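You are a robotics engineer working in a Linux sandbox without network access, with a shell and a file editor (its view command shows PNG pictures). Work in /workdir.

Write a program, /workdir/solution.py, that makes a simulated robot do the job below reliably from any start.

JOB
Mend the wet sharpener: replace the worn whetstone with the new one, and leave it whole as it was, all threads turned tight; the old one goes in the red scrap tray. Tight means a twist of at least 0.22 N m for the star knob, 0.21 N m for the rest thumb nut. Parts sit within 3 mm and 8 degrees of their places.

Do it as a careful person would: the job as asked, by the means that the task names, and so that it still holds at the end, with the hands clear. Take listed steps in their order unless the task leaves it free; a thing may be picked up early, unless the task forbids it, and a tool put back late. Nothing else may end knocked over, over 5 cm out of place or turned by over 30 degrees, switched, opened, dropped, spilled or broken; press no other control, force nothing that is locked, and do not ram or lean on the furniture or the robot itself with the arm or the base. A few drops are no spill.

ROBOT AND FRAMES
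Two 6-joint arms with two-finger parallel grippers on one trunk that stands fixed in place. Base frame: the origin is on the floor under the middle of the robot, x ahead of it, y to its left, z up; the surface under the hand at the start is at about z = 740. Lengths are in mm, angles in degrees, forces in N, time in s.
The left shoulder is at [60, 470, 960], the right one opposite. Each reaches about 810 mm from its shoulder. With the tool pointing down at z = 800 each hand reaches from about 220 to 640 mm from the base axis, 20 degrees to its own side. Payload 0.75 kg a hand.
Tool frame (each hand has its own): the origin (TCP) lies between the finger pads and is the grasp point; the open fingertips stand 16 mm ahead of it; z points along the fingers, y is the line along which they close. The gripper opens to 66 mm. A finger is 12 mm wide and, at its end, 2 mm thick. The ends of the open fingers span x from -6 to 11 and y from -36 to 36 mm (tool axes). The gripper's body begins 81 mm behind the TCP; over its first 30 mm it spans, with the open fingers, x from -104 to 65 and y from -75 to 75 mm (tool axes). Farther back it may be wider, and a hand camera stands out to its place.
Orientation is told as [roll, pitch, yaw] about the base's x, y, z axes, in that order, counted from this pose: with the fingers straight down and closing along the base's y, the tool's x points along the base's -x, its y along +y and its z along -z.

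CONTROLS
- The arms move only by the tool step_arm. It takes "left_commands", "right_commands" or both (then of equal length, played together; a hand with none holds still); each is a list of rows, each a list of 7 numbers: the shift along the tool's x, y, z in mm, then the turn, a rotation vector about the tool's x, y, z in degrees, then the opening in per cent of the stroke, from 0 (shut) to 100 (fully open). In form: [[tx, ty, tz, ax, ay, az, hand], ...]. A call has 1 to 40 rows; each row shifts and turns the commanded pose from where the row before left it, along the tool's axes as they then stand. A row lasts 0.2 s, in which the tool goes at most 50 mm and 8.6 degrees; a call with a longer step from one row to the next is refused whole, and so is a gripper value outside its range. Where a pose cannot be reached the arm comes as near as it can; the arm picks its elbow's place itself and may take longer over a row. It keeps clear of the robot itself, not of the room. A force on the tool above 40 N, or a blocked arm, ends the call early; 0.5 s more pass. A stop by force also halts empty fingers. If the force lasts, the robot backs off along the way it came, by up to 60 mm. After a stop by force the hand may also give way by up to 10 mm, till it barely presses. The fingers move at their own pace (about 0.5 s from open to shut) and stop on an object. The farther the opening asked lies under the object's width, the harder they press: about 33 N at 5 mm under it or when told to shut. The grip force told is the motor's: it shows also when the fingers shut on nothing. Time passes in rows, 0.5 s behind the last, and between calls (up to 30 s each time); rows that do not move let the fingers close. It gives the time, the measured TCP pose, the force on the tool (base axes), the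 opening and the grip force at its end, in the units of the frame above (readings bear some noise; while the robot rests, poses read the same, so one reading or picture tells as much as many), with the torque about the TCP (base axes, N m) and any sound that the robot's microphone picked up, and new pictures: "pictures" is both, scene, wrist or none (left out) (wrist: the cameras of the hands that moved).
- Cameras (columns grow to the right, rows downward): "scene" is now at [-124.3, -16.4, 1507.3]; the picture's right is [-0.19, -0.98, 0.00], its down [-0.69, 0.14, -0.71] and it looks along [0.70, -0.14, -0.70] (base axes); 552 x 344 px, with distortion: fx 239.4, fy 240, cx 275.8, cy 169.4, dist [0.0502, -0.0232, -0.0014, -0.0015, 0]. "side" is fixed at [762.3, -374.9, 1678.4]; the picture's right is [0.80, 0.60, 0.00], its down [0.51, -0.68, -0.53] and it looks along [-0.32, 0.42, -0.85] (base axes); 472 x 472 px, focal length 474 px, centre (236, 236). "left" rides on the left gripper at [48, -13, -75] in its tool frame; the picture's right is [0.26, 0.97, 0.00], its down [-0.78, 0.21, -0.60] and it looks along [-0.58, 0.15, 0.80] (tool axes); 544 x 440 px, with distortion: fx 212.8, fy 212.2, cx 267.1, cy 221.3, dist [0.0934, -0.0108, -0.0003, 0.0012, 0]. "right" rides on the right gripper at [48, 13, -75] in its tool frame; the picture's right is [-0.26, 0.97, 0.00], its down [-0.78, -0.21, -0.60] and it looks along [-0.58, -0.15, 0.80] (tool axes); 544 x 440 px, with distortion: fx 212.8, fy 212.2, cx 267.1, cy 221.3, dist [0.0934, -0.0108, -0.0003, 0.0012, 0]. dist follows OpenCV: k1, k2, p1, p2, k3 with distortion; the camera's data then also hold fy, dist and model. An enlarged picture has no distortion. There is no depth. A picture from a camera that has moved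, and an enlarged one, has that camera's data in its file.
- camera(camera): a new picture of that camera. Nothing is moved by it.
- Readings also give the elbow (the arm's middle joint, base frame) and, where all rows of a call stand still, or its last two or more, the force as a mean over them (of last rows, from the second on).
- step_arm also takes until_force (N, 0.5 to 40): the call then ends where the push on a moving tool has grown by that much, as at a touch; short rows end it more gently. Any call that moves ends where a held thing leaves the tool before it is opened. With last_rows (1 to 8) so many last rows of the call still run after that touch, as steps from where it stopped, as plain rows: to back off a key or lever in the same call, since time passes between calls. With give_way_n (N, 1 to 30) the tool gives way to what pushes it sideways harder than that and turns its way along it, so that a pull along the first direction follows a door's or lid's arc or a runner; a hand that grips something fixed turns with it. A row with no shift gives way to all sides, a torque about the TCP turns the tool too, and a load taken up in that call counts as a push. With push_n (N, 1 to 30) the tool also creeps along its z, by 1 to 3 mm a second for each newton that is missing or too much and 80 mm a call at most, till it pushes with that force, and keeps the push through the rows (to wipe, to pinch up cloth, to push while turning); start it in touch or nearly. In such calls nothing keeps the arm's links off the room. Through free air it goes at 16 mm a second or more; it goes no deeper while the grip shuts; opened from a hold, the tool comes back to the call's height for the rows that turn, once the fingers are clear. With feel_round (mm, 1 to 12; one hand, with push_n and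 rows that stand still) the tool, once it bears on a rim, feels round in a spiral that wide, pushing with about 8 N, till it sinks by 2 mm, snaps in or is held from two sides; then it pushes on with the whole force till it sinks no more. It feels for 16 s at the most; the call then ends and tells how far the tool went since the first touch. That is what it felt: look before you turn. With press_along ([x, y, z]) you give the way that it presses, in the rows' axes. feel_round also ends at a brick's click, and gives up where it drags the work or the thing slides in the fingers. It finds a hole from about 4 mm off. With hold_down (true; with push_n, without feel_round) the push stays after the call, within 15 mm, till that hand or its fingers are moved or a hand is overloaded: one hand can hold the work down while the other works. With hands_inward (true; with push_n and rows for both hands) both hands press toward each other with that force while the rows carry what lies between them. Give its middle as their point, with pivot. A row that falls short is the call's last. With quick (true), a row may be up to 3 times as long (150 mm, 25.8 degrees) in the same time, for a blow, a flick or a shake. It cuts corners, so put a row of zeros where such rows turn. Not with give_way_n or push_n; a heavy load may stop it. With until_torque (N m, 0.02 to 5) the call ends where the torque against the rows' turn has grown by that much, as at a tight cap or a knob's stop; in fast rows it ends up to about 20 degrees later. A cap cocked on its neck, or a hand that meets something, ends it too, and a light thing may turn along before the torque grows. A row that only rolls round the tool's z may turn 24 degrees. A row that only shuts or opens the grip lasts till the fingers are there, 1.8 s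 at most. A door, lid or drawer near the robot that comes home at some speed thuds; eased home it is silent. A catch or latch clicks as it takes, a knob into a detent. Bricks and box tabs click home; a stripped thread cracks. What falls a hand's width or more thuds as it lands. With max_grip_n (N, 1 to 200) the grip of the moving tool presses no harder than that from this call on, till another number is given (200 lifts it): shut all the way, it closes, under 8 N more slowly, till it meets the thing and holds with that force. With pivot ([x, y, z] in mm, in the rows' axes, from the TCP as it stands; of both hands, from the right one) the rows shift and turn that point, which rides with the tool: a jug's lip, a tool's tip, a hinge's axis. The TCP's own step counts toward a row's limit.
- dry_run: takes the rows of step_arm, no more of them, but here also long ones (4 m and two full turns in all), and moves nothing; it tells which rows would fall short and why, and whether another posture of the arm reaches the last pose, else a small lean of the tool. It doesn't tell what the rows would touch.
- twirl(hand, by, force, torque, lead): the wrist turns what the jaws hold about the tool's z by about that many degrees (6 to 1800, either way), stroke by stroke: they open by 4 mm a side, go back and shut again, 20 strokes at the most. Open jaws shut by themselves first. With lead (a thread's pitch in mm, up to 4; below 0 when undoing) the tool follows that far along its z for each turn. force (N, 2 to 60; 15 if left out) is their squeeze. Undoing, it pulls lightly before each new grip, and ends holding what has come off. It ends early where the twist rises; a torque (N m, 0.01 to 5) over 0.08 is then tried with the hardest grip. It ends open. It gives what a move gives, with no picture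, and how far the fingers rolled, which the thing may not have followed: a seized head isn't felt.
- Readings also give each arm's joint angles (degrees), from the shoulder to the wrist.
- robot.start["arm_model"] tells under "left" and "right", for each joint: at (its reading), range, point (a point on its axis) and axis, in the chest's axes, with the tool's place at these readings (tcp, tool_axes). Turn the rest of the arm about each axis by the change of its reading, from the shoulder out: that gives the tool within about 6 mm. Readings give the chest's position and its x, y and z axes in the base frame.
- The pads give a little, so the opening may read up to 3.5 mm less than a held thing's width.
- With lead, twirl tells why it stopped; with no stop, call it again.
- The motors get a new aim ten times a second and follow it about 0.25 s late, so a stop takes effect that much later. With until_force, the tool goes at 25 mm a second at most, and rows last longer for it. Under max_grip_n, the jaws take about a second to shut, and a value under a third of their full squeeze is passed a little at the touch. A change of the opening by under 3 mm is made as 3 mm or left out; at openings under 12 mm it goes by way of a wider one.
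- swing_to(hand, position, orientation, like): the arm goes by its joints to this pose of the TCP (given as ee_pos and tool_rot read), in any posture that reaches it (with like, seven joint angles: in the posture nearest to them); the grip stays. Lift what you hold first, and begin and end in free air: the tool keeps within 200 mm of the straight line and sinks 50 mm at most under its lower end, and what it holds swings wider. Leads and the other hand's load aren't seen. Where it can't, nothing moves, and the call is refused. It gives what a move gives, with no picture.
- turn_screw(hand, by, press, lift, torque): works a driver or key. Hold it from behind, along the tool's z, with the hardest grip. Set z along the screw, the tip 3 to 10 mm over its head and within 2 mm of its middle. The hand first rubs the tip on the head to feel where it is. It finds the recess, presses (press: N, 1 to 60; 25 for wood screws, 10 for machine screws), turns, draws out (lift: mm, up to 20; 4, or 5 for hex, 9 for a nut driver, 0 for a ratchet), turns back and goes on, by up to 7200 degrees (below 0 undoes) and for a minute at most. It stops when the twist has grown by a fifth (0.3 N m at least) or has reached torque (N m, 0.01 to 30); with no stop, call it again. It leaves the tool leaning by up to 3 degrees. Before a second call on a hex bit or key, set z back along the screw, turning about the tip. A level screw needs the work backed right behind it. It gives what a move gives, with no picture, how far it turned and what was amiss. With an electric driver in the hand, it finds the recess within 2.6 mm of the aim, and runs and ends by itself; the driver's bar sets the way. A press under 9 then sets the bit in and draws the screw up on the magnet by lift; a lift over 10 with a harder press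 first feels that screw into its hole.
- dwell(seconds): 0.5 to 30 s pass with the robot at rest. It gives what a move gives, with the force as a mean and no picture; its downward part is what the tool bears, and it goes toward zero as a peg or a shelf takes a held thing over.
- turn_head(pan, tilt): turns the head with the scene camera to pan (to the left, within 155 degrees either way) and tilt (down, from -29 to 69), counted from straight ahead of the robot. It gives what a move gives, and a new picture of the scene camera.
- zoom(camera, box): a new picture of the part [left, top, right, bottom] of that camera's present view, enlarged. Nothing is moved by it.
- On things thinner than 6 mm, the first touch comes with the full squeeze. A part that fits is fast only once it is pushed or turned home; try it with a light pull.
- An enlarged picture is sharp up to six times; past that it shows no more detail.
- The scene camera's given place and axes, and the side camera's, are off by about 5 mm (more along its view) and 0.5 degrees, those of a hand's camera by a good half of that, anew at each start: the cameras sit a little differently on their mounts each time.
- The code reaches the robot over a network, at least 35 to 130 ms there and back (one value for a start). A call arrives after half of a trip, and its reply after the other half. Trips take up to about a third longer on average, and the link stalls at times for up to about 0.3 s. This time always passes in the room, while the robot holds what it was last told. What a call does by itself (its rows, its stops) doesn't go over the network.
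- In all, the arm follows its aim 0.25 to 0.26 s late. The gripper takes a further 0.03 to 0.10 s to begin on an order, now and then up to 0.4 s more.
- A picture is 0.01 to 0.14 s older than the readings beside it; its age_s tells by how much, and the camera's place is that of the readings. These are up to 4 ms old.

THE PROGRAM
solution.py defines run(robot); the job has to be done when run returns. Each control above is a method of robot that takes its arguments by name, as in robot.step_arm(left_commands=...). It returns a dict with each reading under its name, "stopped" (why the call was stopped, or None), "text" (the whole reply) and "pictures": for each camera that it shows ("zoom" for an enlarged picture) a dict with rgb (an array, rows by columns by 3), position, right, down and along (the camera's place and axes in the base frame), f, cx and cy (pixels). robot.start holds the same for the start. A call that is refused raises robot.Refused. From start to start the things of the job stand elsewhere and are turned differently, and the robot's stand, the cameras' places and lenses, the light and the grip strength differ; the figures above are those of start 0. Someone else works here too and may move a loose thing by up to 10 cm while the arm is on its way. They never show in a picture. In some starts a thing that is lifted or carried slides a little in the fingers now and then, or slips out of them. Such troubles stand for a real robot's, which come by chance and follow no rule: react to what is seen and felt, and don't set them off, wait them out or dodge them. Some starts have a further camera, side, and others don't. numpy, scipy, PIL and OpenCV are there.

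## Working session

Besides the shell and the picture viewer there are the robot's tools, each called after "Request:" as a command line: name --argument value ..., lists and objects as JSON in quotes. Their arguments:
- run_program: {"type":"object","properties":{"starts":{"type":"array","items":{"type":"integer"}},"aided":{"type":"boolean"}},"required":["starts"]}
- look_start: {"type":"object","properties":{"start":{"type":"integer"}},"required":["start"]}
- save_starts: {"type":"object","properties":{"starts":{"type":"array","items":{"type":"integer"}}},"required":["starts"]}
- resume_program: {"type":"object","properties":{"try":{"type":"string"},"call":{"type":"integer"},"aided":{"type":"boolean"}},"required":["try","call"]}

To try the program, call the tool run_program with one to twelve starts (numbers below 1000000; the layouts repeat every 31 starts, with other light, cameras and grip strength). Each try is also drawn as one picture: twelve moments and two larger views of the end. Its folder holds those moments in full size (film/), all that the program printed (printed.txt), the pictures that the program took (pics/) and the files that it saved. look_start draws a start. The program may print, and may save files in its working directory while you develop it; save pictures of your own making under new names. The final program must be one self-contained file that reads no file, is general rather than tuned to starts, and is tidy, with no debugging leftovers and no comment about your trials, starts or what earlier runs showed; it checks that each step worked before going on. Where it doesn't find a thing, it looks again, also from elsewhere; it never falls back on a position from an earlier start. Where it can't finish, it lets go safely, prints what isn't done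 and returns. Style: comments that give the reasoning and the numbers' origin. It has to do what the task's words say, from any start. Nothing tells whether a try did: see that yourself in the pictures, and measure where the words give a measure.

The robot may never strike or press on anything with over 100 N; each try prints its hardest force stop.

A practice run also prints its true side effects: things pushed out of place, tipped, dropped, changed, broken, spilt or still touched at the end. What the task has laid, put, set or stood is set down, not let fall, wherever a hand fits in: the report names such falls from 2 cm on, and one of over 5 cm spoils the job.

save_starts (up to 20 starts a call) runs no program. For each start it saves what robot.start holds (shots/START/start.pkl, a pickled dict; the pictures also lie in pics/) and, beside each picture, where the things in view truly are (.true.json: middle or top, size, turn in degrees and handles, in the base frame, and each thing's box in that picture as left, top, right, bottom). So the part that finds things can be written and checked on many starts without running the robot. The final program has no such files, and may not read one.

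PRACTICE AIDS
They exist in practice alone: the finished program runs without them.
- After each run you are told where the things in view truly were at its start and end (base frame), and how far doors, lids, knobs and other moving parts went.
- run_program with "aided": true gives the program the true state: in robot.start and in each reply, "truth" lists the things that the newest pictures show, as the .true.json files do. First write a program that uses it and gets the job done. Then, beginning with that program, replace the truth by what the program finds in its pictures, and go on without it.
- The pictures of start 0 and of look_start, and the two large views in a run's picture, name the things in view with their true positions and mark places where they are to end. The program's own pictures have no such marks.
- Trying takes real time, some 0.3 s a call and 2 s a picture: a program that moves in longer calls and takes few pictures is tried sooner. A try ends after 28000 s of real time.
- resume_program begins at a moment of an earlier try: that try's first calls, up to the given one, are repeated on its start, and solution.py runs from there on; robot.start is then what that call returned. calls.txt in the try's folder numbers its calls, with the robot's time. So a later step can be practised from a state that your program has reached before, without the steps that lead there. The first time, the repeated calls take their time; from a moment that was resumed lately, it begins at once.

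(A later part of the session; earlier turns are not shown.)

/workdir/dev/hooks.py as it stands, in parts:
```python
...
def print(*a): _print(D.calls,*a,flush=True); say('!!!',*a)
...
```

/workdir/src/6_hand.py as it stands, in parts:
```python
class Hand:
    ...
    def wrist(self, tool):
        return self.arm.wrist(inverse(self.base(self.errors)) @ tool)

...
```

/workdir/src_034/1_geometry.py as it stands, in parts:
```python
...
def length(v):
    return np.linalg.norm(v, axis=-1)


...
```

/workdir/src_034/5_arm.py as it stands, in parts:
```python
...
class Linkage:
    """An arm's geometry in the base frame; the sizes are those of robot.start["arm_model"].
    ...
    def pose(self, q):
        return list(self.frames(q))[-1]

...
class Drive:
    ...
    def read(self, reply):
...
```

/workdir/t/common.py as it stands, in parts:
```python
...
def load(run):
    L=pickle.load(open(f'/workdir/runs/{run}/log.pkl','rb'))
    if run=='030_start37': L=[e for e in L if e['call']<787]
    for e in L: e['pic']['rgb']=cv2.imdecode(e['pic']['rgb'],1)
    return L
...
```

```bash
cd /workdir; export OMP_NUM_THREADS=1; cat > t/mv.py <<'E'
# mv.py RUN a b : joint moves
exec(open('/workdir/t/common.py').read())
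import pickle
M=pickle.load(open(f'/workdir/runs/{sys.argv[1]}/moves.pkl','rb')); a,b=int(sys.argv[2]),int(sys.argv[3])
np.set_printoptions(precision=2,suppress=True,linewidth=220)
for c,side,q0,goal,q,free,w,lp,bias,play,cmd,n in M:
    if a<=c<=b:
        arm=Linkage(1 if side=='left' else -1,(0,0,960)); z=lambda q:arm.pose(q)[2,3]
        print(c,side[0],'F' if free else '-',n,'q0',q0[[1,2,4]],'goal',goal[[1,2,4]],'q',q[[1,2,4]],'cmd',cmd[[1,2,4]],'reach cmd %.1f q %.1f'%(length(arm.wrist(arm.pose(cmd))),length(arm.wrist(arm.pose(q)))),'z0 %.1f zg %.1f z %.1f'%(z(q0),z(goal),z(q)),bias[1:3])
E
python3 t/mv.py 036_start125 98 240
```

```text
98 r F 20 q0 [ -0.92 125.69  54.64] goal [51.93 34.14 89.26] q [51.39 35.16 88.77] cmd [51.36 33.5  89.1 ] reach cmd 594.4 q 592.7 z0 890.4 zg 919.9 z 919.9 [-0.45  0.36]
99 r - 1 q0 [51.39 35.16 88.77] goal [51.39 35.16 88.77] q [51.41 34.91 89.01] cmd [50.25 34.65 88.67] reach cmd 593.2 q 593.0 z0 919.9 zg 919.9 z 921.0 [-0.45  0.36]
100 r F 2 q0 [51.41 34.91 89.01] goal [52.01 34.72 88.65] q [52.28 34.3  88.91] cmd [51.7  33.66 88.74] reach cmd 594.3 q 593.6 z0 921.0 zg 916.0 z 915.5 [-0.39  0.32]
101 r - 6 q0 [52.28 34.3  88.91] goal [52.82 35.26 87.93] q [52.93 35.98 87.76] cmd [52.42 35.25 87.7 ] reach cmd 592.6 q 591.8 z0 915.5 zg 905.0 z 899.9 [-0.39  0.32]
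102 r - 4 q0 [52.93 35.98 87.76] goal [53.93 35.2  87.63] q [54.41 34.57 87.96] cmd [53.54 35.19 87.38] reach cmd 592.7 q 593.3 z0 899.9 zg 893.9 z 892.4 [-0.39  0.32]
103 r - 1 q0 [54.41 34.57 87.96] goal [54.41 34.57 87.96] q [54.5  33.49 88.98] cmd [53.21 34.09 87.86] reach cmd 593.8 q 594.5 z0 892.4 zg 892.4 z 897.1 [-0.39  0.32]
104 r - 1 q0 [54.5  33.49 88.98] goal [53.54 35.21 87.71] q [54.09 34.7  87.8 ] cmd [51.53 35.21 87.46] reach cmd 592.6 q 593.2 z0 897.1 zg 897.9 z 895.0 [-0.39  0.32]
106 r F 2 q0 [53.59 35.3  87.79] goal [54.14 35.18 87.53] q [53.74 35.31 86.94] cmd [53.71 34.28 87.25] reach cmd 593.6 q 592.5 z0 896.8 zg 891.8 z 895.5 [-0.45  0.33]
107 r F 2 q0 [53.74 35.31 86.94] goal [54.14 35.18 87.53] q [54.28 34.89 87.73] cmd [53.82 34.16 87.64] reach cmd 593.8 q 593.0 z0 895.5 zg 891.8 z 892.1 [-0.43  0.32]
111 r - 1 q0 [54.37 34.88 87.53] goal [53.54 35.22 87.7 ] q [53.91 35.67 87.78] cmd [51.57 35.22 87.76] reach cmd 592.6 q 592.1 z0 891.2 zg 897.8 z 891.5 [-0.43  0.32]
113 r F 3 q0 [53.31 35.08 87.99] goal [54.14 35.18 87.53] q [53.79 36.07 86.89] cmd [53.75 35.28 87.32] reach cmd 592.6 q 591.7 z0 900.9 zg 891.8 z 890.8 [-0.46  0.36]
117 r - 2 q0 [54.53 34.92 87.92] goal [53.54 35.22 87.7 ] q [53.78 35.2  87.81] cmd [51.6  35.16 87.66] reach cmd 592.7 q 592.6 z0 889.3 zg 897.8 z 895.4 [-0.46  0.36]
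119 r F 2 q0 [53.53 35.32 87.93] goal [54.14 35.18 87.53] q [54.03 35.37 87.27] cmd [53.81 34.21 87.44] reach cmd 593.7 q 592.5 z0 897.3 zg 891.8 z 892.1 [-0.46  0.36]
123 r - 1 q0 [54.3  34.87 87.49] goal [53.54 35.22 87.7 ] q [53.91 35.31 87.92] cmd [51.6  35.15 87.81] reach cmd 592.7 q 592.5 z0 892.0 zg 897.8 z 893.5 [-0.46  0.36]
125 r F 2 q0 [53.34 36.03 87.71] goal [54.14 35.18 87.53] q [54.63 34.67 87.86] cmd [53.84 35.05 87.52] reach cmd 592.8 q 593.2 z0 895.5 zg 891.8 z 889.6 [-0.41  0.36]
126 r F 1 q0 [54.63 34.67 87.86] goal [54.14 35.18 87.53] q [54.77 34.5  87.85] cmd [52.18 35.08 87.49] reach cmd 592.8 q 593.4 z0 889.6 zg 891.8 z 889.1 [-0.33  0.33]
127 r F 1 q0 [54.77 34.5  87.85] goal [54.14 35.18 87.53] q [54.56 34.55 87.87] cmd [52.06 35.13 87.46] reach cmd 592.7 q 593.4 z0 889.1 zg 891.8 z 891.0 [-0.29  0.31]
131 r - 1 q0 [53.9  35.77 87.17] goal [53.54 35.22 87.7 ] q [53.34 35.62 87.51] cmd [51.38 34.28 87.8 ] reach cmd 593.6 q 592.2 z0 891.2 zg 897.8 z 897.7 [-0.29  0.31]
133 r F 4 q0 [53.15 34.49 87.82] goal [54.14 35.18 87.53] q [53.84 35.99 87.19] cmd [53.68 35.22 87.6 ] reach cmd 592.6 q 591.8 z0 905.8 zg 891.8 z 890.7 [-0.3   0.35]
134 r F 1 q0 [53.84 35.99 87.19] goal [54.14 35.18 87.53] q [54.1  35.42 87.65] cmd [53.72 34.22 87.67] reach cmd 593.7 q 592.4 z0 890.7 zg 891.8 z 891.0 [-0.31  0.36]
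135 r F 1 q0 [54.1  35.42 87.65] goal [54.14 35.18 87.53] q [54.09 35.41 87.02] cmd [53.72 34.21 87.41] reach cmd 593.7 q 592.4 z0 891.0 zg 891.8 z 891.3 [-0.31  0.37]
136 r F 1 q0 [54.09 35.41 87.02] goal [54.14 35.18 87.53] q [54.11 35.37 87.37] cmd [53.72 34.19 87.68] reach cmd 593.7 q 592.5 z0 891.3 zg 891.8 z 891.2 [-0.3   0.37]
140 r - 1 q0 [54.78 34.   88.41] goal [53.54 35.22 87.7 ] q [53.31 35.88 87.3 ] cmd [51.38 35.18 87.65] reach cmd 592.7 q 591.9 z0 891.5 zg 897.8 z 896.7 [-0.3   0.37]
142 r F 2 q0 [53.14 36.09 87.24] goal [54.14 35.18 87.53] q [53.69 36.4  86.9 ] cmd [53.71 35.19 87.46] reach cmd 592.7 q 591.3 z0 897.3 zg 891.8 z 890.0 [-0.33  0.41]
143 r F 1 q0 [53.69 36.4  86.9 ] goal [54.14 35.18 87.53] q [54.16 35.42 87.41] cmd [53.76 34.16 87.71] reach cmd 593.8 q 592.4 z0 890.0 zg 891.8 z 890.4 [-0.32  0.42]
147 r - 1 q0 [54.48 34.67 88.  ] goal [53.54 35.22 87.7 ] q [52.22 37.91 86.22] cmd [51.39 35.11 87.71] reach cmd 592.7 q 589.5 z0 891.1 zg 897.8 z 897.0 [-0.32  0.42]
149 r F 5 q0 [52.27 35.26 88.1 ] goal [54.14 35.18 87.53] q [54.04 35.49 87.48] cmd [53.75 35.07 87.53] reach cmd 592.8 q 592.3 z0 910.6 zg 891.8 z 891.3 [-0.33  0.43]
153 r - 2 q0 [54.63 35.1  88.  ] goal [53.54 35.22 87.7 ] q [53.6  35.61 87.85] cmd [51.4  35.1  87.71] reach cmd 592.8 q 592.2 z0 887.2 zg 897.8 z 895.1 [-0.33  0.43]
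155 r F 3 q0 [53.27 35.29 87.73] goal [54.14 35.18 87.53] q [55.19 34.28 88.39] cmd [53.78 35.02 87.56] reach cmd 592.8 q 593.6 z0 900.3 zg 891.8 z 885.8 [0.02 0.41]
156 r F 2 q0 [55.19 34.28 88.39] goal [54.14 35.18 87.53] q [54.06 35.   87.52] cmd [51.67 35.07 87.42] reach cmd 592.8 q 592.9 z0 885.8 zg 891.8 z 893.7 [-0.    0.41]
160 r - 1 q0 [53.53 34.91 87.59] goal [53.54 35.22 87.7 ] q [53.51 35.58 87.57] cmd [51.94 35.14 87.82] reach cmd 592.7 q 592.2 z0 899.6 zg 897.8 z 896.2 [-0.    0.41]
162 r F 2 q0 [53.44 35.96 87.7 ] goal [54.14 35.18 87.53] q [54.12 35.2  87.7 ] cmd [53.41 35.1  87.42] reach cmd 592.8 q 592.6 z0 894.9 zg 891.8 z 892.0 [-0.    0.41]
166 r - 4 q0 [54.29 35.28 90.38] goal [51.42 35.05 91.46] q [51.4  35.57 90.59] cmd [49.01 34.02 91.59] reach cmd 593.9 q 592.2 z0 889.4 zg 919.5 z 917.1 [-0.    0.41]
167 r F 7 q0 [51.4  35.57 90.59] goal [24.2  59.76 78.25] q [24.05 60.29 77.97] cmd [21.74 60.13 77.64] reach cmd 551.5 q 551.2 z0 917.1 zg 1055.4 z 1053.8 [0.02 0.43]
168 r - 1 q0 [24.05 60.29 77.97] goal [24.05 60.29 77.97] q [23.94 60.58 77.79] cmd [22.58 59.68 77.78] reach cmd 552.5 q 550.5 z0 1053.8 zg 1053.8 z 1053.1 [0.02 0.43]
169 r F 6 q0 [23.94 60.58 77.79] goal [32.79 65.99 63.28] q [32.9  66.01 63.12] cmd [32.12 65.89 62.92] reach cmd 538.2 q 537.9 z0 1053.1 zg 948.5 z 947.6 [0.04 0.43]
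170 r - 1 q0 [32.9  66.01 63.12] goal [32.9  66.01 63.12] q [32.91 66.01 63.37] cmd [31.32 65.41 62.97] reach cmd 539.4 q 537.9 z0 947.6 zg 947.6 z 947.1 [0.04 0.43]
171 r F 8 q0 [32.91 66.01 63.37] goal [52.01 33.99 89.29] q [52.6  33.21 89.7 ] cmd [51.6  32.2  89.71] reach cmd 595.7 q 594.7 z0 947.1 zg 919.8 z 918.1 [0.02 0.51]
172 r - 1 q0 [52.6  33.21 89.7 ] goal [52.6  33.21 89.7 ] q [52.7  32.99 89.99] cmd [50.99 32.55 89.68] reach cmd 595.4 q 595.0 z0 918.1 zg 918.1 z 918.2 [0.02 0.51]
173 r F 1 q0 [52.7  32.99 89.99] goal [52.07 34.65 88.64] q [52.63 33.97 88.94] cmd [49.81 34.1  88.58] reach cmd 593.8 q 594.0 z0 918.2 zg 915.8 z 913.6 [0.02 0.55]
174 r - 5 q0 [52.63 33.97 88.94] goal [52.81 35.31 87.83] q [52.44 37.17 87.35] cmd [52.08 35.03 87.65] reach cmd 592.8 q 590.4 z0 913.6 zg 904.8 z 898.5 [0.02 0.55]
175 r - 4 q0 [52.44 37.17 87.35] goal [53.93 35.24 87.52] q [53.79 36.65 86.94] cmd [53.2  34.98 87.34] reach cmd 592.9 q 591.0 z0 898.5 zg 893.7 z 887.6 [0.02 0.55]
176 r - 1 q0 [53.79 36.65 86.94] goal [53.79 36.65 86.94] q [53.78 36.75 86.74] cmd [52.19 35.95 86.9 ] reach cmd 591.8 q 590.9 z0 887.6 zg 887.6 z 887.2 [0.02 0.55]
177 r - 2 q0 [53.78 36.75 86.74] goal [53.54 35.27 87.62] q [52.83 37.32 86.68] cmd [51.05 35.02 87.44] reach cmd 592.8 q 590.2 z0 887.2 zg 897.6 z 893.9 [0.02 0.55]
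179 r F 2 q0 [52.8  36.69 87.01] goal [54.15 35.23 87.44] q [53.33 37.13 86.43] cmd [53.14 35.63 87.1 ] reach cmd 592.2 q 590.4 z0 897.5 zg 891.6 z 889.8 [0.   0.82]
180 r F 1 q0 [53.33 37.13 86.43] goal [54.15 35.23 87.44] q [54.37 34.98 87.34] cmd [53.48 33.77 87.76] reach cmd 594.2 q 592.9 z0 889.8 zg 891.6 z 890.7 [0.02 0.79]
181 r F 1 q0 [54.37 34.98 87.34] goal [54.15 35.23 87.44] q [54.3  35.18 87.61] cmd [51.67 34.71 87.79] reach cmd 593.2 q 592.7 z0 890.7 zg 891.6 z 890.3 [0.02 0.8 ]
185 r - 1 q0 [54.01 34.66 88.08] goal [53.54 35.28 87.61] q [53.21 35.95 86.97] cmd [51.02 34.77 87.74] reach cmd 593.1 q 591.8 z0 895.9 zg 897.6 z 897.4 [0.02 0.8 ]
187 r F 4 q0 [53.19 34.95 87.69] goal [54.15 35.23 87.44] q [54.6  35.   87.91] cmd [53.48 34.62 87.61] reach cmd 593.3 q 592.9 z0 902.9 zg 891.6 z 888.1 [0.05 0.83]
188 r F 2 q0 [54.6  35.   87.91] goal [54.15 35.23 87.44] q [54.11 34.99 87.37] cmd [51.62 34.66 87.48] reach cmd 593.2 q 592.9 z0 888.1 zg 891.6 z 893.3 [0.05 0.81]
189 r F 1 q0 [54.11 34.99 87.37] goal [54.15 35.23 87.44] q [53.98 36.38 87.  ] cmd [52.41 34.84 87.69] reach cmd 593.0 q 591.3 z0 893.3 zg 891.6 z 887.1 [-0.21  0.85]
190 r F 2 q0 [53.98 36.38 87.  ] goal [54.15 35.23 87.44] q [54.02 35.7  87.59] cmd [51.91 34.68 87.51] reach cmd 593.2 q 592.1 z0 887.1 zg 891.6 z 890.3 [-0.23  0.89]
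191 r F 1 q0 [54.02 35.7  87.59] goal [54.15 35.23 87.44] q [54.29 35.41 87.11] cmd [53.63 33.78 87.48] reach cmd 594.2 q 592.4 z0 890.3 zg 891.6 z 889.2 [-0.2  0.9]
192 r F 1 q0 [54.29 35.41 87.11] goal [54.15 35.23 87.44] q [54.02 35.23 87.02] cmd [51.91 33.75 87.77] reach cmd 594.2 q 592.6 z0 889.2 zg 891.6 z 893.0 [-0.21  0.89]
193 r F 1 q0 [54.02 35.23 87.02] goal [54.15 35.23 87.44] q [54.13 35.31 87.33] cmd [53.6  34.19 87.84] reach cmd 593.7 q 592.5 z0 893.0 zg 891.6 z 891.3 [-0.21  0.89]
197 r - 4 q0 [54.4  35.57 87.07] goal [51.57 35.33 88.18] q [52.04 35.1  88.98] cmd [49.37 34.71 88.58] reach cmd 593.2 q 592.8 z0 887.0 zg 917.1 z 913.4 [-0.21  0.89]
198 r F 10 q0 [52.04 35.1  88.98] goal [ 9.5  86.65 54.15] q [ 9.43 86.48 54.28] cmd [ 7.59 85.91 54.1 ] reach cmd 481.7 q 479.9 z0 913.4 zg 1040.6 z 1042.3 [-0.24  0.87]
199 r - 1 q0 [ 9.43 86.48 54.28] goal [ 9.43 86.48 54.28] q [ 9.33 86.65 54.04] cmd [ 8.3  85.42 54.24] reach cmd 483.3 q 479.3 z0 1042.3 zg 1042.3 z 1042.3 [-0.24  0.87]
200 r F 30 q0 [ 9.33 86.65 54.04] goal [35.83 60.64 68.95] q [36.28 60.39 69.3 ] cmd [35.54 58.8  69.32] reach cmd 554.4 q 551.0 z0 1042.3 zg 944.9 z 941.7 [-0.17  0.94]
201 r - 1 q0 [36.28 60.39 69.3 ] goal [36.28 60.39 69.3 ] q [36.28 60.37 69.27] cmd [34.9  59.28 69.32] reach cmd 553.4 q 551.0 z0 941.7 zg 941.7 z 941.8 [-0.17  0.94]
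202 r F 32 q0 [36.28 60.37 69.27] goal [-27.91 120.44  87.47] q [-28.06 120.09  87.61] cmd [-28.55 119.58  87.95] reach cmd 354.6 q 352.4 z0 941.8 zg 1040.0 z 1042.4 [-0.39  0.85]
203 l F 22 q0 [-28.24 120.76  87.3 ] goal [44.07 69.8  59.79] q [43.78 70.79 59.41] cmd [43.46 69.23 59.63] reach cmd 529.9 q 525.8 z0 1039.6 zg 814.2 z 812.1 [-0.31  0.77]
204 l - 1 q0 [43.78 70.79 59.41] goal [43.78 70.79 59.41] q [43.77 70.8  59.62] cmd [42.62 69.89 59.61] reach cmd 528.2 q 525.8 z0 812.1 zg 812.1 z 812.0 [-0.31  0.77]
205 l F 13 q0 [43.77 70.8  59.62] goal [58.02 40.64 84.36] q [57.82 41.1  84.17] cmd [57.53 39.42 84.72] reach cmd 587.6 q 585.4 z0 812.0 zg 824.0 z 823.7 [-0.33  0.83]
206 l F 1 q0 [57.82 41.1  84.17] goal [58.44 41.23 83.35] q [58.23 41.38 83.52] cmd [58.03 40.66 83.67] reach cmd 586.0 q 585.0 z0 823.7 zg 816.6 z 818.1 [-0.37  0.88]
207 l - 1 q0 [58.23 41.38 83.52] goal [58.23 41.38 83.52] q [58.37 41.19 83.6 ] cmd [57.06 40.36 83.87] reach cmd 586.4 q 585.3 z0 818.1 zg 818.1 z 817.6 [-0.37  0.88]
208 l F 23 q0 [58.37 41.19 83.6 ] goal [-27.91 120.44  87.47] q [-27.7  119.87  87.79] cmd [-28.6  119.75  87.99] reach cmd 353.9 q 353.4 z0 817.6 zg 1040.0 z 1042.2 [-0.15  0.51]
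211 l F 23 q0 [-27.7  119.87  87.79] goal [34.85 61.92 66.51] q [34.65 62.39 66.27] cmd [34.25 60.8  66.51] reach cmd 550.1 q 546.5 z0 1042.2 zg 945.5 z 944.8 [-0.26  0.7 ]
212 l - 1 q0 [34.65 62.39 66.27] goal [34.65 62.39 66.27] q [34.66 62.38 66.37] cmd [33.36 61.53 66.41] reach cmd 548.4 q 546.5 z0 944.8 zg 944.8 z 944.7 [-0.26  0.7 ]
213 l F 23 q0 [34.66 62.38 66.37] goal [-27.91 120.44  87.47] q [-28.12 120.62  87.3 ] cmd [-28.64 120.08  87.83] reach cmd 352.5 q 350.1 z0 944.7 zg 1040.0 z 1039.8 [-0.38  0.78]
214 r F 24 q0 [-28.06 120.09  87.61] goal [52.   34.04 89.25] q [52.3  33.55 89.66] cmd [51.73 32.18 89.74] reach cmd 595.8 q 594.4 z0 1042.4 zg 919.7 z 919.2 [-0.35  0.86]
215 r - 1 q0 [52.3  33.55 89.66] goal [52.3  33.55 89.66] q [52.29 33.8  89.6 ] cmd [51.07 32.54 89.83] reach cmd 595.4 q 594.1 z0 919.2 zg 919.2 z 917.9 [-0.35  0.86]
216 r - 7 q0 [52.29 33.8  89.6 ] goal [52.8  35.34 87.84] q [52.35 36.92 87.09] cmd [52.32 34.77 87.95] reach cmd 593.1 q 590.7 z0 917.9 zg 904.8 z 900.9 [-0.35  0.86]
217 r - 4 q0 [52.35 36.92 87.09] goal [53.91 35.27 87.54] q [52.99 37.38 86.38] cmd [53.43 34.69 87.62] reach cmd 593.2 q 590.1 z0 900.9 zg 893.7 z 891.9 [-0.35  0.86]
218 r - 1 q0 [52.99 37.38 86.38] goal [52.99 37.38 86.38] q [53.07 37.78 86.  ] cmd [51.76 36.38 86.57] reach cmd 591.3 q 589.7 z0 891.9 zg 891.9 z 889.1 [-0.35  0.86]
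219 r - 2 q0 [53.07 37.78 86.  ] goal [53.52 35.3  87.66] q [53.07 37.07 87.09] cmd [51.53 34.73 87.74] reach cmd 593.2 q 590.5 z0 889.1 zg 897.6 z 892.7 [-0.35  0.86]
221 r F 1 q0 [52.82 37.37 86.47] goal [54.13 35.27 87.48] q [52.96 37.42 86.45] cmd [53.38 34.37 87.54] reach cmd 593.5 q 590.1 z0 893.8 zg 891.6 z 892.1 [-0.8  1.5]
222 r F 1 q0 [52.96 37.42 86.45] goal [54.13 35.27 87.48] q [53.78 36.47 86.5 ] cmd [54.03 33.41 87.96] reach cmd 594.5 q 591.2 z0 892.1 zg 891.6 z 888.8 [-0.88  1.5 ]
223 r F 1 q0 [53.78 36.47 86.5 ] goal [54.13 35.27 87.48] q [54.41 35.35 87.46] cmd [54.19 33.18 88.38] reach cmd 594.8 q 592.5 z0 888.8 zg 891.6 z 888.3 [-0.82  1.5 ]
224 r F 1 q0 [54.41 35.35 87.46] goal [54.13 35.27 87.48] q [54.46 34.41 88.14] cmd [52.65 33.1  88.29] reach cmd 594.9 q 593.5 z0 888.3 zg 891.6 z 892.7 [-0.78  1.4 ]
228 r - 1 q0 [53.71 35.38 87.09] goal [53.52 35.31 87.65] q [53.45 35.48 87.26] cmd [51.93 33.33 88.4 ] reach cmd 594.6 q 592.3 z0 895.3 zg 897.5 z 897.4 [-0.78  1.4 ]
230 r F 3 q0 [53.33 35.12 87.74] goal [54.13 35.27 87.48] q [53.65 36.59 86.73] cmd [54.05 34.29 87.97] reach cmd 593.6 q 591.1 z0 900.5 zg 891.6 z 889.5 [-0.83  1.5 ]
231 r F 1 q0 [53.65 36.59 86.73] goal [54.13 35.27 87.48] q [54.09 36.13 87.25] cmd [54.14 33.28 88.3 ] reach cmd 594.7 q 591.6 z0 889.5 zg 891.6 z 887.3 [-0.83  1.5 ]
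232 r F 2 q0 [54.09 36.13 87.25] goal [54.13 35.27 87.48] q [54.05 36.21 87.57] cmd [52.55 34.04 88.23] reach cmd 593.9 q 591.5 z0 887.3 zg 891.6 z 887.3 [-0.82  1.5 ]
233 r F 2 q0 [54.05 36.21 87.57] goal [54.13 35.27 87.48] q [53.93 36.32 87.11] cmd [52.55 34.03 88.2 ] reach cmd 593.9 q 591.4 z0 887.3 zg 891.6 z 887.9 [-0.83  1.5 ]
234 r F 2 q0 [53.93 36.32 87.11] goal [54.13 35.27 87.48] q [53.91 36.29 87.49] cmd [52.58 33.98 88.26] reach cmd 593.9 q 591.4 z0 887.9 zg 891.6 z 888.2 [-0.84  1.5 ]
235 r F 2 q0 [53.91 36.29 87.49] goal [54.13 35.27 87.48] q [54.08 35.08 88.01] cmd [52.62 33.92 88.27] reach cmd 594.0 q 592.8 z0 888.2 zg 891.6 z 893.0 [-0.85  1.5 ]
236 r F 1 q0 [54.08 35.08 88.01] goal [54.13 35.27 87.48] q [54.02 36.92 86.42] cmd [54.13 34.01 88.16] reach cmd 593.9 q 590.7 z0 893.0 zg 891.6 z 883.9 [-0.85  1.5 ]
237 r F 3 q0 [54.02 36.92 86.42] goal [54.13 35.27 87.48] q [53.9  36.49 87.42] cmd [52.62 33.29 88.56] reach cmd 594.7 q 591.2 z0 883.9 zg 891.6 z 887.3 [-0.87  1.5 ]
```

```bash
cd /workdir; for d in runs/02[6-9]_* runs/03[0-6]_*; do s=${d##*start}; l=$((s%31)); grep -H "nut" $d/printed.txt 2>/dev/null | grep -v -e "forced drop" -e "Giving up" | sed "s|^runs/||; s|/printed.txt:| L$l |" | cut -c1-170; done | head -70; echo; for d in runs/02[6-9]_* runs/03[0-6]_*; do s=${d##*start}; l=$((s%31)); case $l in 1|6|23|28) echo -n "${d#runs/} ";; esac; done
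```

```text
026_start0 L0   59 ===== 6 take off the left thumb nut t 142.2 wall 156
026_start0 L0   61   seen left thumb nut 0.92 45 [-46.95  95.43 121.45] err [0.1 0.4 0.5] yaw 0.0/0.0 tilt 0.1/0
026_start0 L0  116   seen left thumb nut 0.82 41 [-45.94  95.18 128.23] err [0.9 0.1 0.2] yaw -0.0/135.0 tilt 1.5/0
026_start0 L0  118   seen left thumb nut 0.86 42 [-46.35  95.5  128.49] err [0.5 0.4 0.5] yaw -0.0/135.0 tilt 1.3/0
026_start0 L0  122   seen left thumb nut 0.85 47 [-45.32  94.79 126.79] err [ 1.5 -0.4 -1.2] yaw -0.0/135.0 tilt 1.9/0
026_start0 L0  125   took left thumb nut 27.8 33.6 [ 1.68  0.94 21.08]
026_start0 L0  132   held left thumb nut 0.9 54 [ 0.35 -0.39  0.37  0.13 -0.4   0.  ] err [ 1.   0.8 -1.8] yaw 44.7/181.0 tilt 0.1/0
026_start0 L0  141   seen left thumb nut 0.9 45 [-96.52 197.15   1.24] err [-0.4  0.2  1.2] yaw 45.1/182.0 tilt 0.9/0
026_start0 L0  141 ===== 7 take off the right thumb nut t 272.6 wall 333
026_start0 L0  144   seen right thumb nut 0.94 45 [-47.08 -95.73 122.14] err [-0.2 -0.7  1.1] yaw 0.0/0.0 tilt 0.6/0
026_start0 L0  195   seen right thumb nut 0.73 36 [-47.64 -96.23 130.09] err [-0.7 -1.3  2.1] yaw 0.0/210.0 tilt 0.6/0
026_start0 L0  197   seen right thumb nut 0.83 40 [-46.97 -96.07 129.14] err [-0.1 -1.1  1.1] yaw -0.0/210.0 tilt 0.9/0
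026_start0 L0  201   seen right thumb nut 0.93 50 [-46.32 -95.58 127.8 ] err [ 0.5 -0.5 -0.2] yaw 0.0/210.0 tilt 1.2/0
026_start0 L0  204   took right thumb nut 27.8 33.2 [ 2.25 -0.92 21.72]
026_start0 L0 Trying to take off the right thumb nut: it does not come free.
026_start0 L0  214   seen right thumb nut 0.76 37 [-46.86 -95.56 128.02] err [ 0.1 -0.6  0. ] yaw -0.1/210.0 tilt 0.6/0
026_start0 L0  228   seen right thumb nut 0.71 35 [-47.31 -95.93 129.66] err [-0.4 -1.   1.7] yaw -0.1/136.0 tilt 0.8/0
026_start0 L0  230   seen right thumb nut 0.79 38 [-46.79 -95.82 128.9 ] err [ 0.1 -0.8  0.9] yaw -0.1/136.0 tilt 1.0/0
026_start0 L0  234   seen right thumb nut 0.89 48 [-45.91 -95.13 127.32] err [ 0.9 -0.1 -0.7] yaw -0.1/136.0 tilt 1.3/0
026_start0 L0  237   took right thumb nut 27.0 32.8 [ 2.98 -0.7  20.8 ]
026_start0 L0  244   held right thumb nut 0.85 39 [ 0.47  0.27 -0.08  0.15  0.83 -0.  ] err [ 1.2 -1.4 -0.5] yaw -0.2/135.0 tilt 0.6/0
026_start0 L0  252   seen right thumb nut 0.85 41 [ -96.5  -238.1     2.57] err [-0.3 -2.1  2.6] yaw 0.3/135.0 tilt 1.2/0
026_start2 L2   56 ===== 6 take off the left thumb nut t 129.8 wall 149
026_start2 L2   59   seen left thumb nut 0.9 43 [-46.66  95.23 120.63] err [ 0.3  0.2 -0.4] yaw -0.0/0.0 tilt 0.2/0
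026_start2 L2  121   seen left thumb nut 0.8 40 [-45.82  95.01 127.71] err [ 1.  -0.  -0.3] yaw -0.0/62.0 tilt 1.4/0
026_start2 L2  123   seen left thumb nut 0.9 43 [-45.87  94.89 127.11] err [ 1.  -0.2 -0.9] yaw -0.0/62.0 tilt 1.0/0
026_start2 L2  127   seen left thumb nut 0.83 48 [-44.58  94.4  125.97] err [ 2.1 -0.8 -2. ] yaw -0.0/62.0 tilt 2.3/0
026_start2 L2  130   took left thumb nut 27.1 32.9 [ 2.1   1.   19.28]
026_start2 L2  137   held left thumb nut 0.82 49 [ 0.71 -0.4   0.39 -0.02 -1.36 -0.  ] err [ 0.7  1.8 -1.7] yaw 44.8/108.0 tilt 1.1/0
026_start2 L2  146   seen left thumb nut 0.91 48 [-96.69 196.57   2.77] err [-1.6  0.7  2.8] yaw 45.0/108.0 tilt 0.9/0
026_start2 L2  146 ===== 7 take off the right thumb nut t 272.6 wall 346
026_start2 L2  149   seen right thumb nut 0.92 44 [-47.04 -95.89 122.16] err [-0.1 -0.7  1.2] yaw 0.0/0.0 tilt 1.2/0
026_start2 L2  192   seen right thumb nut 0.74 39 [-47.71 -96.38 130.42] err [-0.7 -1.3  2.4] yaw 0.0/202.0 tilt 0.3/0
026_start2 L2  194   seen right thumb nut 0.78 38 [-47.27 -96.32 129.16] err [-0.3 -1.2  1.2] yaw 0.0/202.0 tilt 0.9/0
026_start2 L2  198   seen right thumb nut 0.76 41 [-45.9  -94.73 125.96] err [ 1.   0.2 -2. ] yaw 0.0/202.0 tilt 0.6/0
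026_start2 L2  201   took right thumb nut 27.6 32.5 [ 1.68 -0.22 20.9 ]
026_start2 L2 Trying to take off the right thumb nut: it does not come free.
026_start2 L2  211   seen right thumb nut 0.8 40 [-47.23 -96.2  129.03] err [-0.3 -1.1  1. ] yaw -0.0/202.0 tilt 0.7/0
026_start2 L2  227   seen right thumb nut 0.79 41 [-47.17 -96.44 130.36] err [-1.2 -1.4  2.4] yaw -0.0/126.0 tilt 0.4/0
026_start2 L2  229   seen right thumb nut 0.83 40 [-46.03 -95.59 127.4 ] err [-0.2 -0.5 -0.6] yaw -0.0/126.0 tilt 1.2/0
026_start2 L2  235   seen right thumb nut 0.67 37 [-44.97 -94.7  125.79] err [ 0.9  0.3 -2.2] yaw -0.0/126.0 tilt 0.9/0
026_start2 L2  238   took right thumb nut 27.1 32.9 [ 3.26 -0.6  23.06]
026_start2 L2  245   held right thumb nut 0.77 37 [ 2.85  0.29 -3.25  0.16  1.18 -0.  ] err [-0.8 -1.6  0.7] yaw -0.1/124.0 tilt 1.5/0
026_start2 L2  253   seen right thumb nut 0.88 42 [ -92.57 -234.38   -1.99] err [ 1.4  0.6 -2. ] yaw 0.1/124.0 tilt 0.7/0
026_start5 L5   55 ===== 6 take off the left thumb nut t 131.2 wall 150
026_start5 L5   57   seen left thumb nut 0.94 49 [-47.59  94.55 122.58] err [-0.5 -0.5  1.6] yaw 0.0/0.0 tilt 0.8/0
026_start5 L5  111   seen left thumb nut 0.77 40 [-47.58  94.29 129.68] err [-0.6 -0.7  1.7] yaw 0.0/206.0 tilt 0.3/0
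026_start5 L5  113   seen left thumb nut 0.85 41 [-47.53  96.17 130.06] err [-0.5  1.3  2.1] yaw -0.0/206.0 tilt 0.8/0
026_start5 L5  117   seen left thumb nut 0.79 45 [-47.5   96.32 129.78] err [-0.4  1.5  1.8] yaw -0.0/206.0 tilt 1.4/0
026_start5 L5  120   took left thumb nut 27.2 32.4 [ 2.59  0.24 20.38]
026_start5 L5 Trying to take off the left thumb nut: it does not come free.
026_start5 L5  130   seen left thumb nut 0.77 40 [-48.12  93.99 130.56] err [-1.1 -1.1  2.6] yaw -0.0/206.0 tilt 0.6/0
026_start5 L5  143   seen left thumb nut 0.85 44 [-47.86  93.65 130.61] err [-0.9 -1.4  2.6] yaw -0.0/133.0 tilt 0.4/0
026_start5 L5  145   seen left thumb nut 0.85 41 [-47.45  96.04 130.27] err [-0.4  1.1  2.3] yaw -0.0/133.0 tilt 0.5/0
026_start5 L5  150   seen left thumb nut 0.76 44 [-47.38  95.78 129.86] err [-0.3  0.9  1.9] yaw -0.0/133.0 tilt 0.9/0
026_start5 L5  152   took left thumb nut 27.7 32.6 [ 1.33 -0.15 23.11]
026_start5 L5  158   held left thumb nut 0.79 46 [-0.03 -0.39  0.85  0.35  1.46 -0.01] err [-0.5 -0.1  0.5] yaw 44.7/177.0 tilt 2.1/1
026_start5 L5  166   seen left thumb nut 0.88 43 [ -94.64 -196.19    1.75] err [-1.6  0.7  1.8] yaw 45.1/178.0 tilt 0.9/0
026_start5 L5  166 ===== 7 take off the right thumb nut t 313.8 wall 391
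026_start5 L5  168   seen right thumb nut 0.88 42 [-46.92 -95.54 121.11] err [ 0.1 -0.5  0.1] yaw 0.0/0.0 tilt 0.6/0
026_start5 L5  222   seen right thumb nut 0.85 44 [-48.31 -96.12 130.88] err [-1.3 -1.2  2.9] yaw 0.0/136.0 tilt 0.7/0
026_start5 L5  224   seen right thumb nut 0.77 37 [-46.77 -95.99 128.49] err [ 0.2 -1.   0.5] yaw -0.0/136.0 tilt 0.4/0
026_start5 L5  228   seen right thumb nut 0.84 48 [-46.95 -96.13 128.37] err [ 0.1 -1.   0.4] yaw 0.0/136.0 tilt 1.3/0
026_start5 L5  231   took right thumb nut 27.7 32.9 [ 2.73 -0.43 20.29]
026_start5 L5  238   held right thumb nut 0.8 47 [ 0.03  0.36  0.77 -0.69  1.17  0.01] err [-0.7 -1.1 -0.7] yaw 15.1/152.0 tilt 1.4/0
026_start5 L5  246   seen right thumb nut 0.88 43 [ -93.61 -237.45    2.26] err [-0.5 -1.4  2.3] yaw 15.0/152.0 tilt 0.5/0
027_start0 L0   56 ===== 6 take off the left thumb nut t 155.4 wall 191
027_start0 L0   58   seen left thumb nut 0.96 47 [-46.69  95.34 121.28] err [0.3 0.3 0.3] yaw -0.0/0.0 tilt 0.2/0
027_start0 L0   99   seen left thumb nut 0.83 43 [-46.53  95.66 129.09] err [0.5 0.8 1.1] yaw -0.0/136.0 tilt 0.7/0
027_start0 L0  101   seen left thumb nut 0.86 42 [-46.34  95.75 128.68] err [0.6 0.7 0.7] yaw -0.0/136.0 tilt 0.8/0

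029_start1 030_start32 030_start37 031_start54 031_start59 031_start63 032_start68 033_start85 034_start116 036_start121 036_start125 
```

```bash
cd /workdir; export OMP_NUM_THREADS=1; cat > t/bob.py <<'E'
# bobbing during the thread strokes: z at the start of a move that follows a roll, against the z at the end of the move before
exec(open('/workdir/t/common.py').read())
import pickle,glob,re
rows=[]
for d in sorted(glob.glob('/workdir/runs/03[1-6]_*/moves.pkl')):
    M=pickle.load(open(d,'rb')); out={}
    for a,b in zip(M,M[1:]):
        if a[1]!=b[1]: continue
        arm=Linkage(1 if a[1]=='left' else -1,(0,0,960)); r=length(arm.wrist(arm.pose(a[4])))
        if abs(b[2][5]-a[4][5])>200:
            gripped=b[0]-a[0]>=4
            if not gripped and a[5]: kind='back0'
            else: kind='grip' if gripped else 'back'
            dz=arm.pose(b[2])[2,3]-arm.pose(a[4])[2,3]
            rows.append((r,kind,dz)); 
            if r>585: out.setdefault(kind,[]).append(round(dz))
    if out: print(d.split('/')[3],int(d.split('start')[1].split('/')[0])%31,out)
for lo,hi in ((0,540),(540,560),(560,575),(575,585),(585,610)):
    print(lo,hi,{k:(len(v),round(np.mean(v),1),round(np.std(v),1),round(np.abs(v).max(),1)) for k in('grip','back','back0') for v in [[dz for r,kk,dz in rows if kk==k and lo<=r<hi]] if v})
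E
python3 t/bob.py | cut -c1-260
```

```text
032_start68 6 {'grip': [2, -7, -5, -4, 2, -2, -3, 1, -2], 'back': [7, 4, 6, 7, -1, 3, 5, 5]}
032_start70 8 {'grip': [1, -1, -2, -1, -3, 1, -1, -2, 0], 'back': [6, 1, 5, 8, 6, 2, 3, 3]}
032_start75 13 {'grip': [2, -5, 3, -4, 2, 1, -1, -2], 'back': [5, 7, 6, 2, 5, 4, 5]}
032_start76 14 {'grip': [1, -1, 0, 2, -2, 1, 1, 3, -2], 'back': [3, 5, 4, 6, 9, -3, 7, 4]}
033_start77 15 {'grip': [-3, 4, 0, -1, 0, -1, 1, 1, 3, -4, 0, -3, -2, -2, 4, -5], 'back': [7, 1, 3, 6, 0, 1, 2, 10, 10, 0, 4, 10, 2, 5, 3]}
036_start121 28 {'grip': [-2, -1, -3, 0, -2, 0, 6, -1, 0], 'back': [2, 0, 1, 3, 5, 6, 4, 6]}
036_start125 1 {'grip': [-1, -1, 0, 0, 0, 1, -4, 6, 6, 3, 10], 'back': [9, 2, 2, 8, 1, 14, 5, -1, 5, 3]}
036_start126 2 {'grip': [1, -5, 2, -1, -3, -3, -1, 3, -1, -7, -4, -1, -1, 6, -2, -3], 'back': [6, 2, 7, 6, 5, 2, 4, 4, 9, 5, 3, 3, 2, 8, 0]}
036_start132 8 {'grip': [0, 0, -1, 0, -2, -1, -1, 1, 6, 0, -3, 1, 4, -2, -2, -4], 'back': [3, 7, 6, 1, 2, 2, 7, 6, 5, 5, 6, 3, 2, 4, 5]}
0 540 {'grip': (310, np.float64(-0.6), np.float64(1.2), np.float64(4.1)), 'back': (281, np.float64(3.5), np.float64(1.1), np.float64(9.3))}
540 560 {'grip': (25, np.float64(-0.9), np.float64(1.3), np.float64(3.4)), 'back': (27, np.float64(4.0), np.float64(1.2), np.float64(6.5))}
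560 575 {'grip': (84, np.float64(-0.5), np.float64(1.8), np.float64(5.5)), 'back': (67, np.float64(3.7), np.float64(2.4), np.float64(8.2))}
575 585 {'grip': (11, np.float64(-1.0), np.float64(1.2), np.float64(2.9)), 'back': (19, np.float64(4.1), np.float64(1.9), np.float64(7.8))}
585 610 {'grip': (103, np.float64(-0.5), np.float64(2.8), np.float64(9.8)), 'back': (94, np.float64(4.4), np.float64(2.8), np.float64(13.6))}
```

```bash
cd /workdir; ls dev t; cat dev/drop.py; cat t/turnplan.py t/unreach.py t/common.py
```

```text
dev:
D.pkl
F.pkl
F2.pkl
arm1.py
ba.py
base0.py
drop.py
e1.py
e10.py
e11.py
e2.py
e3.py
e4.py
e5.py
e6.py
e7.py
e8.py
e9.py
fing0.py
fit0.pkl
fit1.pkl
hooks.py
kin.py
model0.py
old_solution.py
opt.py
slip.py
state_knob.pkl
state_knob2.pkl
state_nut.pkl
state_nut10.pkl
state_nut11.pkl
state_nut2.pkl
state_nut3.pkl
state_nut4.pkl
state_nut5.pkl
state_nut6.pkl
state_nut7.pkl
state_nut8.pkl
state_nut9.pkl
state_rest.pkl
state_stone.pkl
state_stone2.pkl
state_stone3.pkl
t1.py
t2.py
t3.py
t4.py
t5.py
t6.py
t7.py
t8.py
vis0.py
vis1.py
watch.py
x1.py
x2.py

t:
a.py
attitude.py
bob.py
cand.py
clear.py
col.py
common.py
crops.py
dur.py
false.py
fing.py
fing2.py
fp.py
held.py
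inhand.py
jumps.py
load.py
loc.py
mask.py
moved.py
moves.py
mv.py
pics.py
plain.py
plan.py
ppics.py
rank.py
rank2.py
reach.py
reach2.py
replay.py
replay2.py
resid.py
rest.py
scene.py
show.py
srch.py
srch2.py
sub.py
sweep.py
turnplan.py
unreach.py

# forced drops, to practise the recovery
D.todo=None
@wrap(Job,'approach')
def _(old,job,part,places):
    h=job.hand; b=job.bench
    if D.todo is None:
        D.rng=np.random.default_rng(int(abs(np.sum(D.start['left_ee_pos'])+np.sum(D.start['right_ee_pos']))*10)+SEED)
        D.todo={n for n,p in DROPS.items() if D.rng.random()<p}; say('DROPS',D.todo)
    if part.name not in D.todo: return old(job,part,places)
    D.todo.discard(part.name); r=D.rng; rel=job.reliefs(part); s=h.arm.sign
    for _ in range(3000):
        spot=np.array([r.uniform(-90,20),s*r.uniform(60,330),0]); pitch=r.choice(PITCHES.get(part.name,[0]))
        ground=b.relief(part,30).under(spot[None])[0]
        if ground>DECK+20: continue
        tool=down(spot+(0,0,ground+r.uniform(*HEIGHTS.get(part.name,(40,110)))),r.uniform(-180,180),pitch)
        pts=apply(tool@h.inhand,part.points)
        if h.strain(tool,part,0,rel)<12 and rel[1].clearance(pts)>15: break
    h.travel(tool); h.drive.set_jaws(66); say('DROPPED',part.name,tool[:3,3],pitch); h.drive.bear(0); h.drive.robot.dwell(seconds=1)
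    raise Trouble('forced drop')
@wrap(Job,'plan')
def _(old,job,part,places):
    t=_time.process_time(); c=old(job,part,places)
    if toppled(part.pose) or c is None or _time.process_time()-t>3: say('  plan',part.name,'cpu',round(_time.process_time()-t),'lie',part.pose[2,:3],c and (c[0].drive.side,(part.pose@c[1])[:3,2],c[1][:3,2]))
    return c
@wrap(Bench,'candidates')
def _(old,b,view,part,centre,span,*a,**k):
    t=_time.process_time(); f=old(b,view,part,centre,span,*a,**k); seen=[]
    for pose,m in f:
        if len(seen)<3 and not any(abs(pose[2,2]-p[2,2])<.3 and length((pose-p)[:3,3])<6 for p,_ in seen): seen.append((pose,m))
    if part.name not in('scrap tray','new stone') or part.pose is None or span[0]<100: say('  cands',part.name,'cpu',round(_time.process_time()-t),[(round(merit(s)),round(float(s[1].share),2),s[0][:3,3].round().tolist(),round(np.degrees(np.arccos(np.clip(s[0][2,2],-1,1))))) for s in seen],'TRUE',[((np.array(t['centre'])-D.origin).round().tolist(),t['tilt']) for t in D.truth if t['name']==NAMES[part.name] and 'centre' in t])
    return f
# plans for toppled parts
exec(open('/workdir/t/common.py').read())
rng=np.random.default_rng(int(sys.argv[2]))
for k in range(int(sys.argv[3])):
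    run=rng.choice(['031_start53','031_start55','031_start57','031_start58','031_start60','031_start61','031_start62']); job=job_at(run,{'nut':6,'knob':10,'feeder':6}[sys.argv[1]]+rng.integers(0,2)); b=job.bench
    b.fixtures.append(Body([BATTENS],at(85,275))); p={'nut':b.nuts[0],'knob':b.knob,'feeder':b.feeder}[sys.argv[1]]; p.untouched=p.threaded=False
    lie=p.lies[rng.integers(1,len(p.lies))]
    while True:
        f=list(b.free_poses(p,np.array([[rng.uniform(-110,100),rng.uniform(-370,370),0]]),[at(yaw=rng.uniform(0,360))@lie],1))
        if f: break
    p.pose=f[0]; out=[f'{run} o{(-b.robot_base[:2,3]).round()} at {p.pose[:3,3].round()} axis {p.pose[:3,2].round(1)}']; t0=time.time()
    def bring(part,places):
        c=job.plan(part,places)
        if c is None: out.append('none'); return False
        h,g=c; job.hand=h; a=part.pose@g; g=g@at(*rng.normal(0,.7,3)); h.held=part; h.inhand=inverse(g); pr,place=job.best_place(h,part,g,places(h),job.reliefs(part)); h.held=None
        if place is None: out.append('NOPLACE'); return False
        part.pose=at(*rng.normal(0,1,2))@place; out.append(f"{h.drive.side[0]} {tilt(a):.0f}>{tilt(place@g):.0f} to {place[:3,3].round()} up {place[2,2]:.0f}"); return True
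    job.bring=bring
    try: job.carry(p,lambda h:b.stands(p,h.arm.sign))
    except GiveUp: out.append('GIVEUP')
    print(' | '.join(out),'cpu',round(time.time()-t0),flush=True)
# share of fallen poses that no grip reaches
exec(open('/workdir/t/common.py').read())
rng=np.random.default_rng(0); name=sys.argv[1]; res=[]
extra=dict(nut=(5.5,.5),knob=(6.5,5.5),feeder=(39,39))[name]
for k in range(int(sys.argv[2])):
    run=rng.choice(['031_start53','031_start55','031_start57','031_start58','031_start60','031_start61','031_start62']); job=job_at(run,{'nut':6,'knob':10,'feeder':5}[name]+rng.integers(0,2)); b=job.bench
    b.fixtures.append(Body([BATTENS],at(85,275))); p={'nut':b.nuts[0],'knob':b.knob,'feeder':b.feeder}[name]; p.untouched=p.threaded=False
    lie=p.lies[rng.integers(1,len(p.lies))]
    while True:
        f=list(b.free_poses(p,np.array([[rng.uniform(-110,150),rng.uniform(-300,300),0]]),[at(yaw=rng.uniform(0,360))@lie],1))
        if f: break
    p.pose=f[0]; R=job.reliefs(p); starts=[(0,p.pose@s) for s in p.spins]
    def ok(G): return any(job.best_place(h,p,g,starts,R)[0]<np.inf for h in job.hands for g in G)
    yaws=(0,180) if name!='feeder' else (0,90,180,270)
    a=ok(p.turning if toppled(p.pose) else p.grips)
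    more=grips(extra[0],range(-90,91,10),yaws)+grips(extra[1],[*range(-180,-99,10),*range(100,180,10)],yaws)
    c=a or ok(more); 
    if not a:
        R0=R; R=[Relief([LEAFLET],0)]*2; d=ok(more); print(run[-2:],p.pose[:3,3].round(),p.pose[:3,2].round(1),'more',c,'free air',d,flush=True)
    res.append((a,c))
print(name,np.mean(res,0))
import sys,pickle,json,time,glob,os
sys.dont_write_bytecode=True
exec(''.join(open(f).read() for f in sorted(glob.glob('/workdir/'+os.environ.get('SRC','src')+'/[1-8]_*.py'))))
from PIL import Image,ImageDraw
np.set_printoptions(precision=2,suppress=True,linewidth=200)
def draw(rgb,view,bodies,others=(),zoom=2,col=(255,0,255),im=None):
    if im is None: im=cv2.resize(rgb,None,fx=zoom,fy=zoom,interpolation=cv2.INTER_CUBIC)
    o=Outline(view,bodies,list(others),spacing=3)
    for u,t in zip(o.pixels,o.tones):
        q=np.round((u+.5)*zoom-.5).astype(int); im[max(q[1],0):q[1]+max(1,int(zoom)//2+1),max(q[0],0):q[0]+max(1,int(zoom)//2+1)]=col if t.any() else (0,255,255)
    return im
def sheet(ims,cols,out='/workdir/v/a.png',labels=None):
    w=max(i.shape[1] for i in ims);h=max(i.shape[0] for i in ims); W=Image.new('RGB',(w*cols,h*((len(ims)+cols-1)//cols)))
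    for k,i in enumerate(ims):
        i=Image.fromarray(i)
        if labels: ImageDraw.Draw(i).text((4,4),str(labels[k]),fill=(255,255,0))
        W.paste(i,(k%cols*w,k//cols*h))
    W.save(out)
def start(n):
    s=pickle.load(open(f'/workdir/shots/{n}/start.pkl','rb')); T=json.load(open(f'/workdir/shots/{n}/pics/000_side.true.json'))['things']
    c=[t for t in T if t['name']=='stone flange'][0]['centre']; return s,np.array([c[0],c[1],752.])
class Fake:
    Refused=KeyError
    def __init__(s,start): s.start=start
def load(run):
    L=pickle.load(open(f'/workdir/runs/{run}/log.pkl','rb'))
    if run=='030_start37': L=[e for e in L if e['call']<787]
    for e in L: e['pic']['rgb']=cv2.imdecode(e['pic']['rgb'],1)
    return L
def scene_of(e):
    """bench, view and riders as they were at a log entry"""
    b=Bench(None)
    for p in b.parts: p.pose,p.untouched=e['parts'][p.name]
    v=View(e['pic']); v.pose=e['pose']; P={p.name:p for p in b.parts}; riders=[]
    if 'tool' in e:
        riders=[fingers(e['gap']).moved(e['tool'])]
        if e['held']: riders.append(Body(P[e['held']].shapes,e['tool']@e.get('inhand2',e['inhand'])))
    return b,v,P,riders
def job_at(run,step):
    s=pickle.load(open(f'/workdir/runs/{run}/ck{step}.pkl','rb')); job=Job(Fake(s['start'])); b=job.bench
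    b.__dict__.update(s['bench']); b.scene=View.__new__(View); b.scene.__dict__.update(s['scene'])
    for p,(pose,u) in zip(b.parts,s['parts']): p.pose,p.untouched=pose,u
    for h,(a,d) in zip(job.hands,s['hands']): h.__dict__.update(a); h.drive.__dict__.update(d)
    job.hand=None if s['hand'] is None else job.hands[s['hand']]; return job
```

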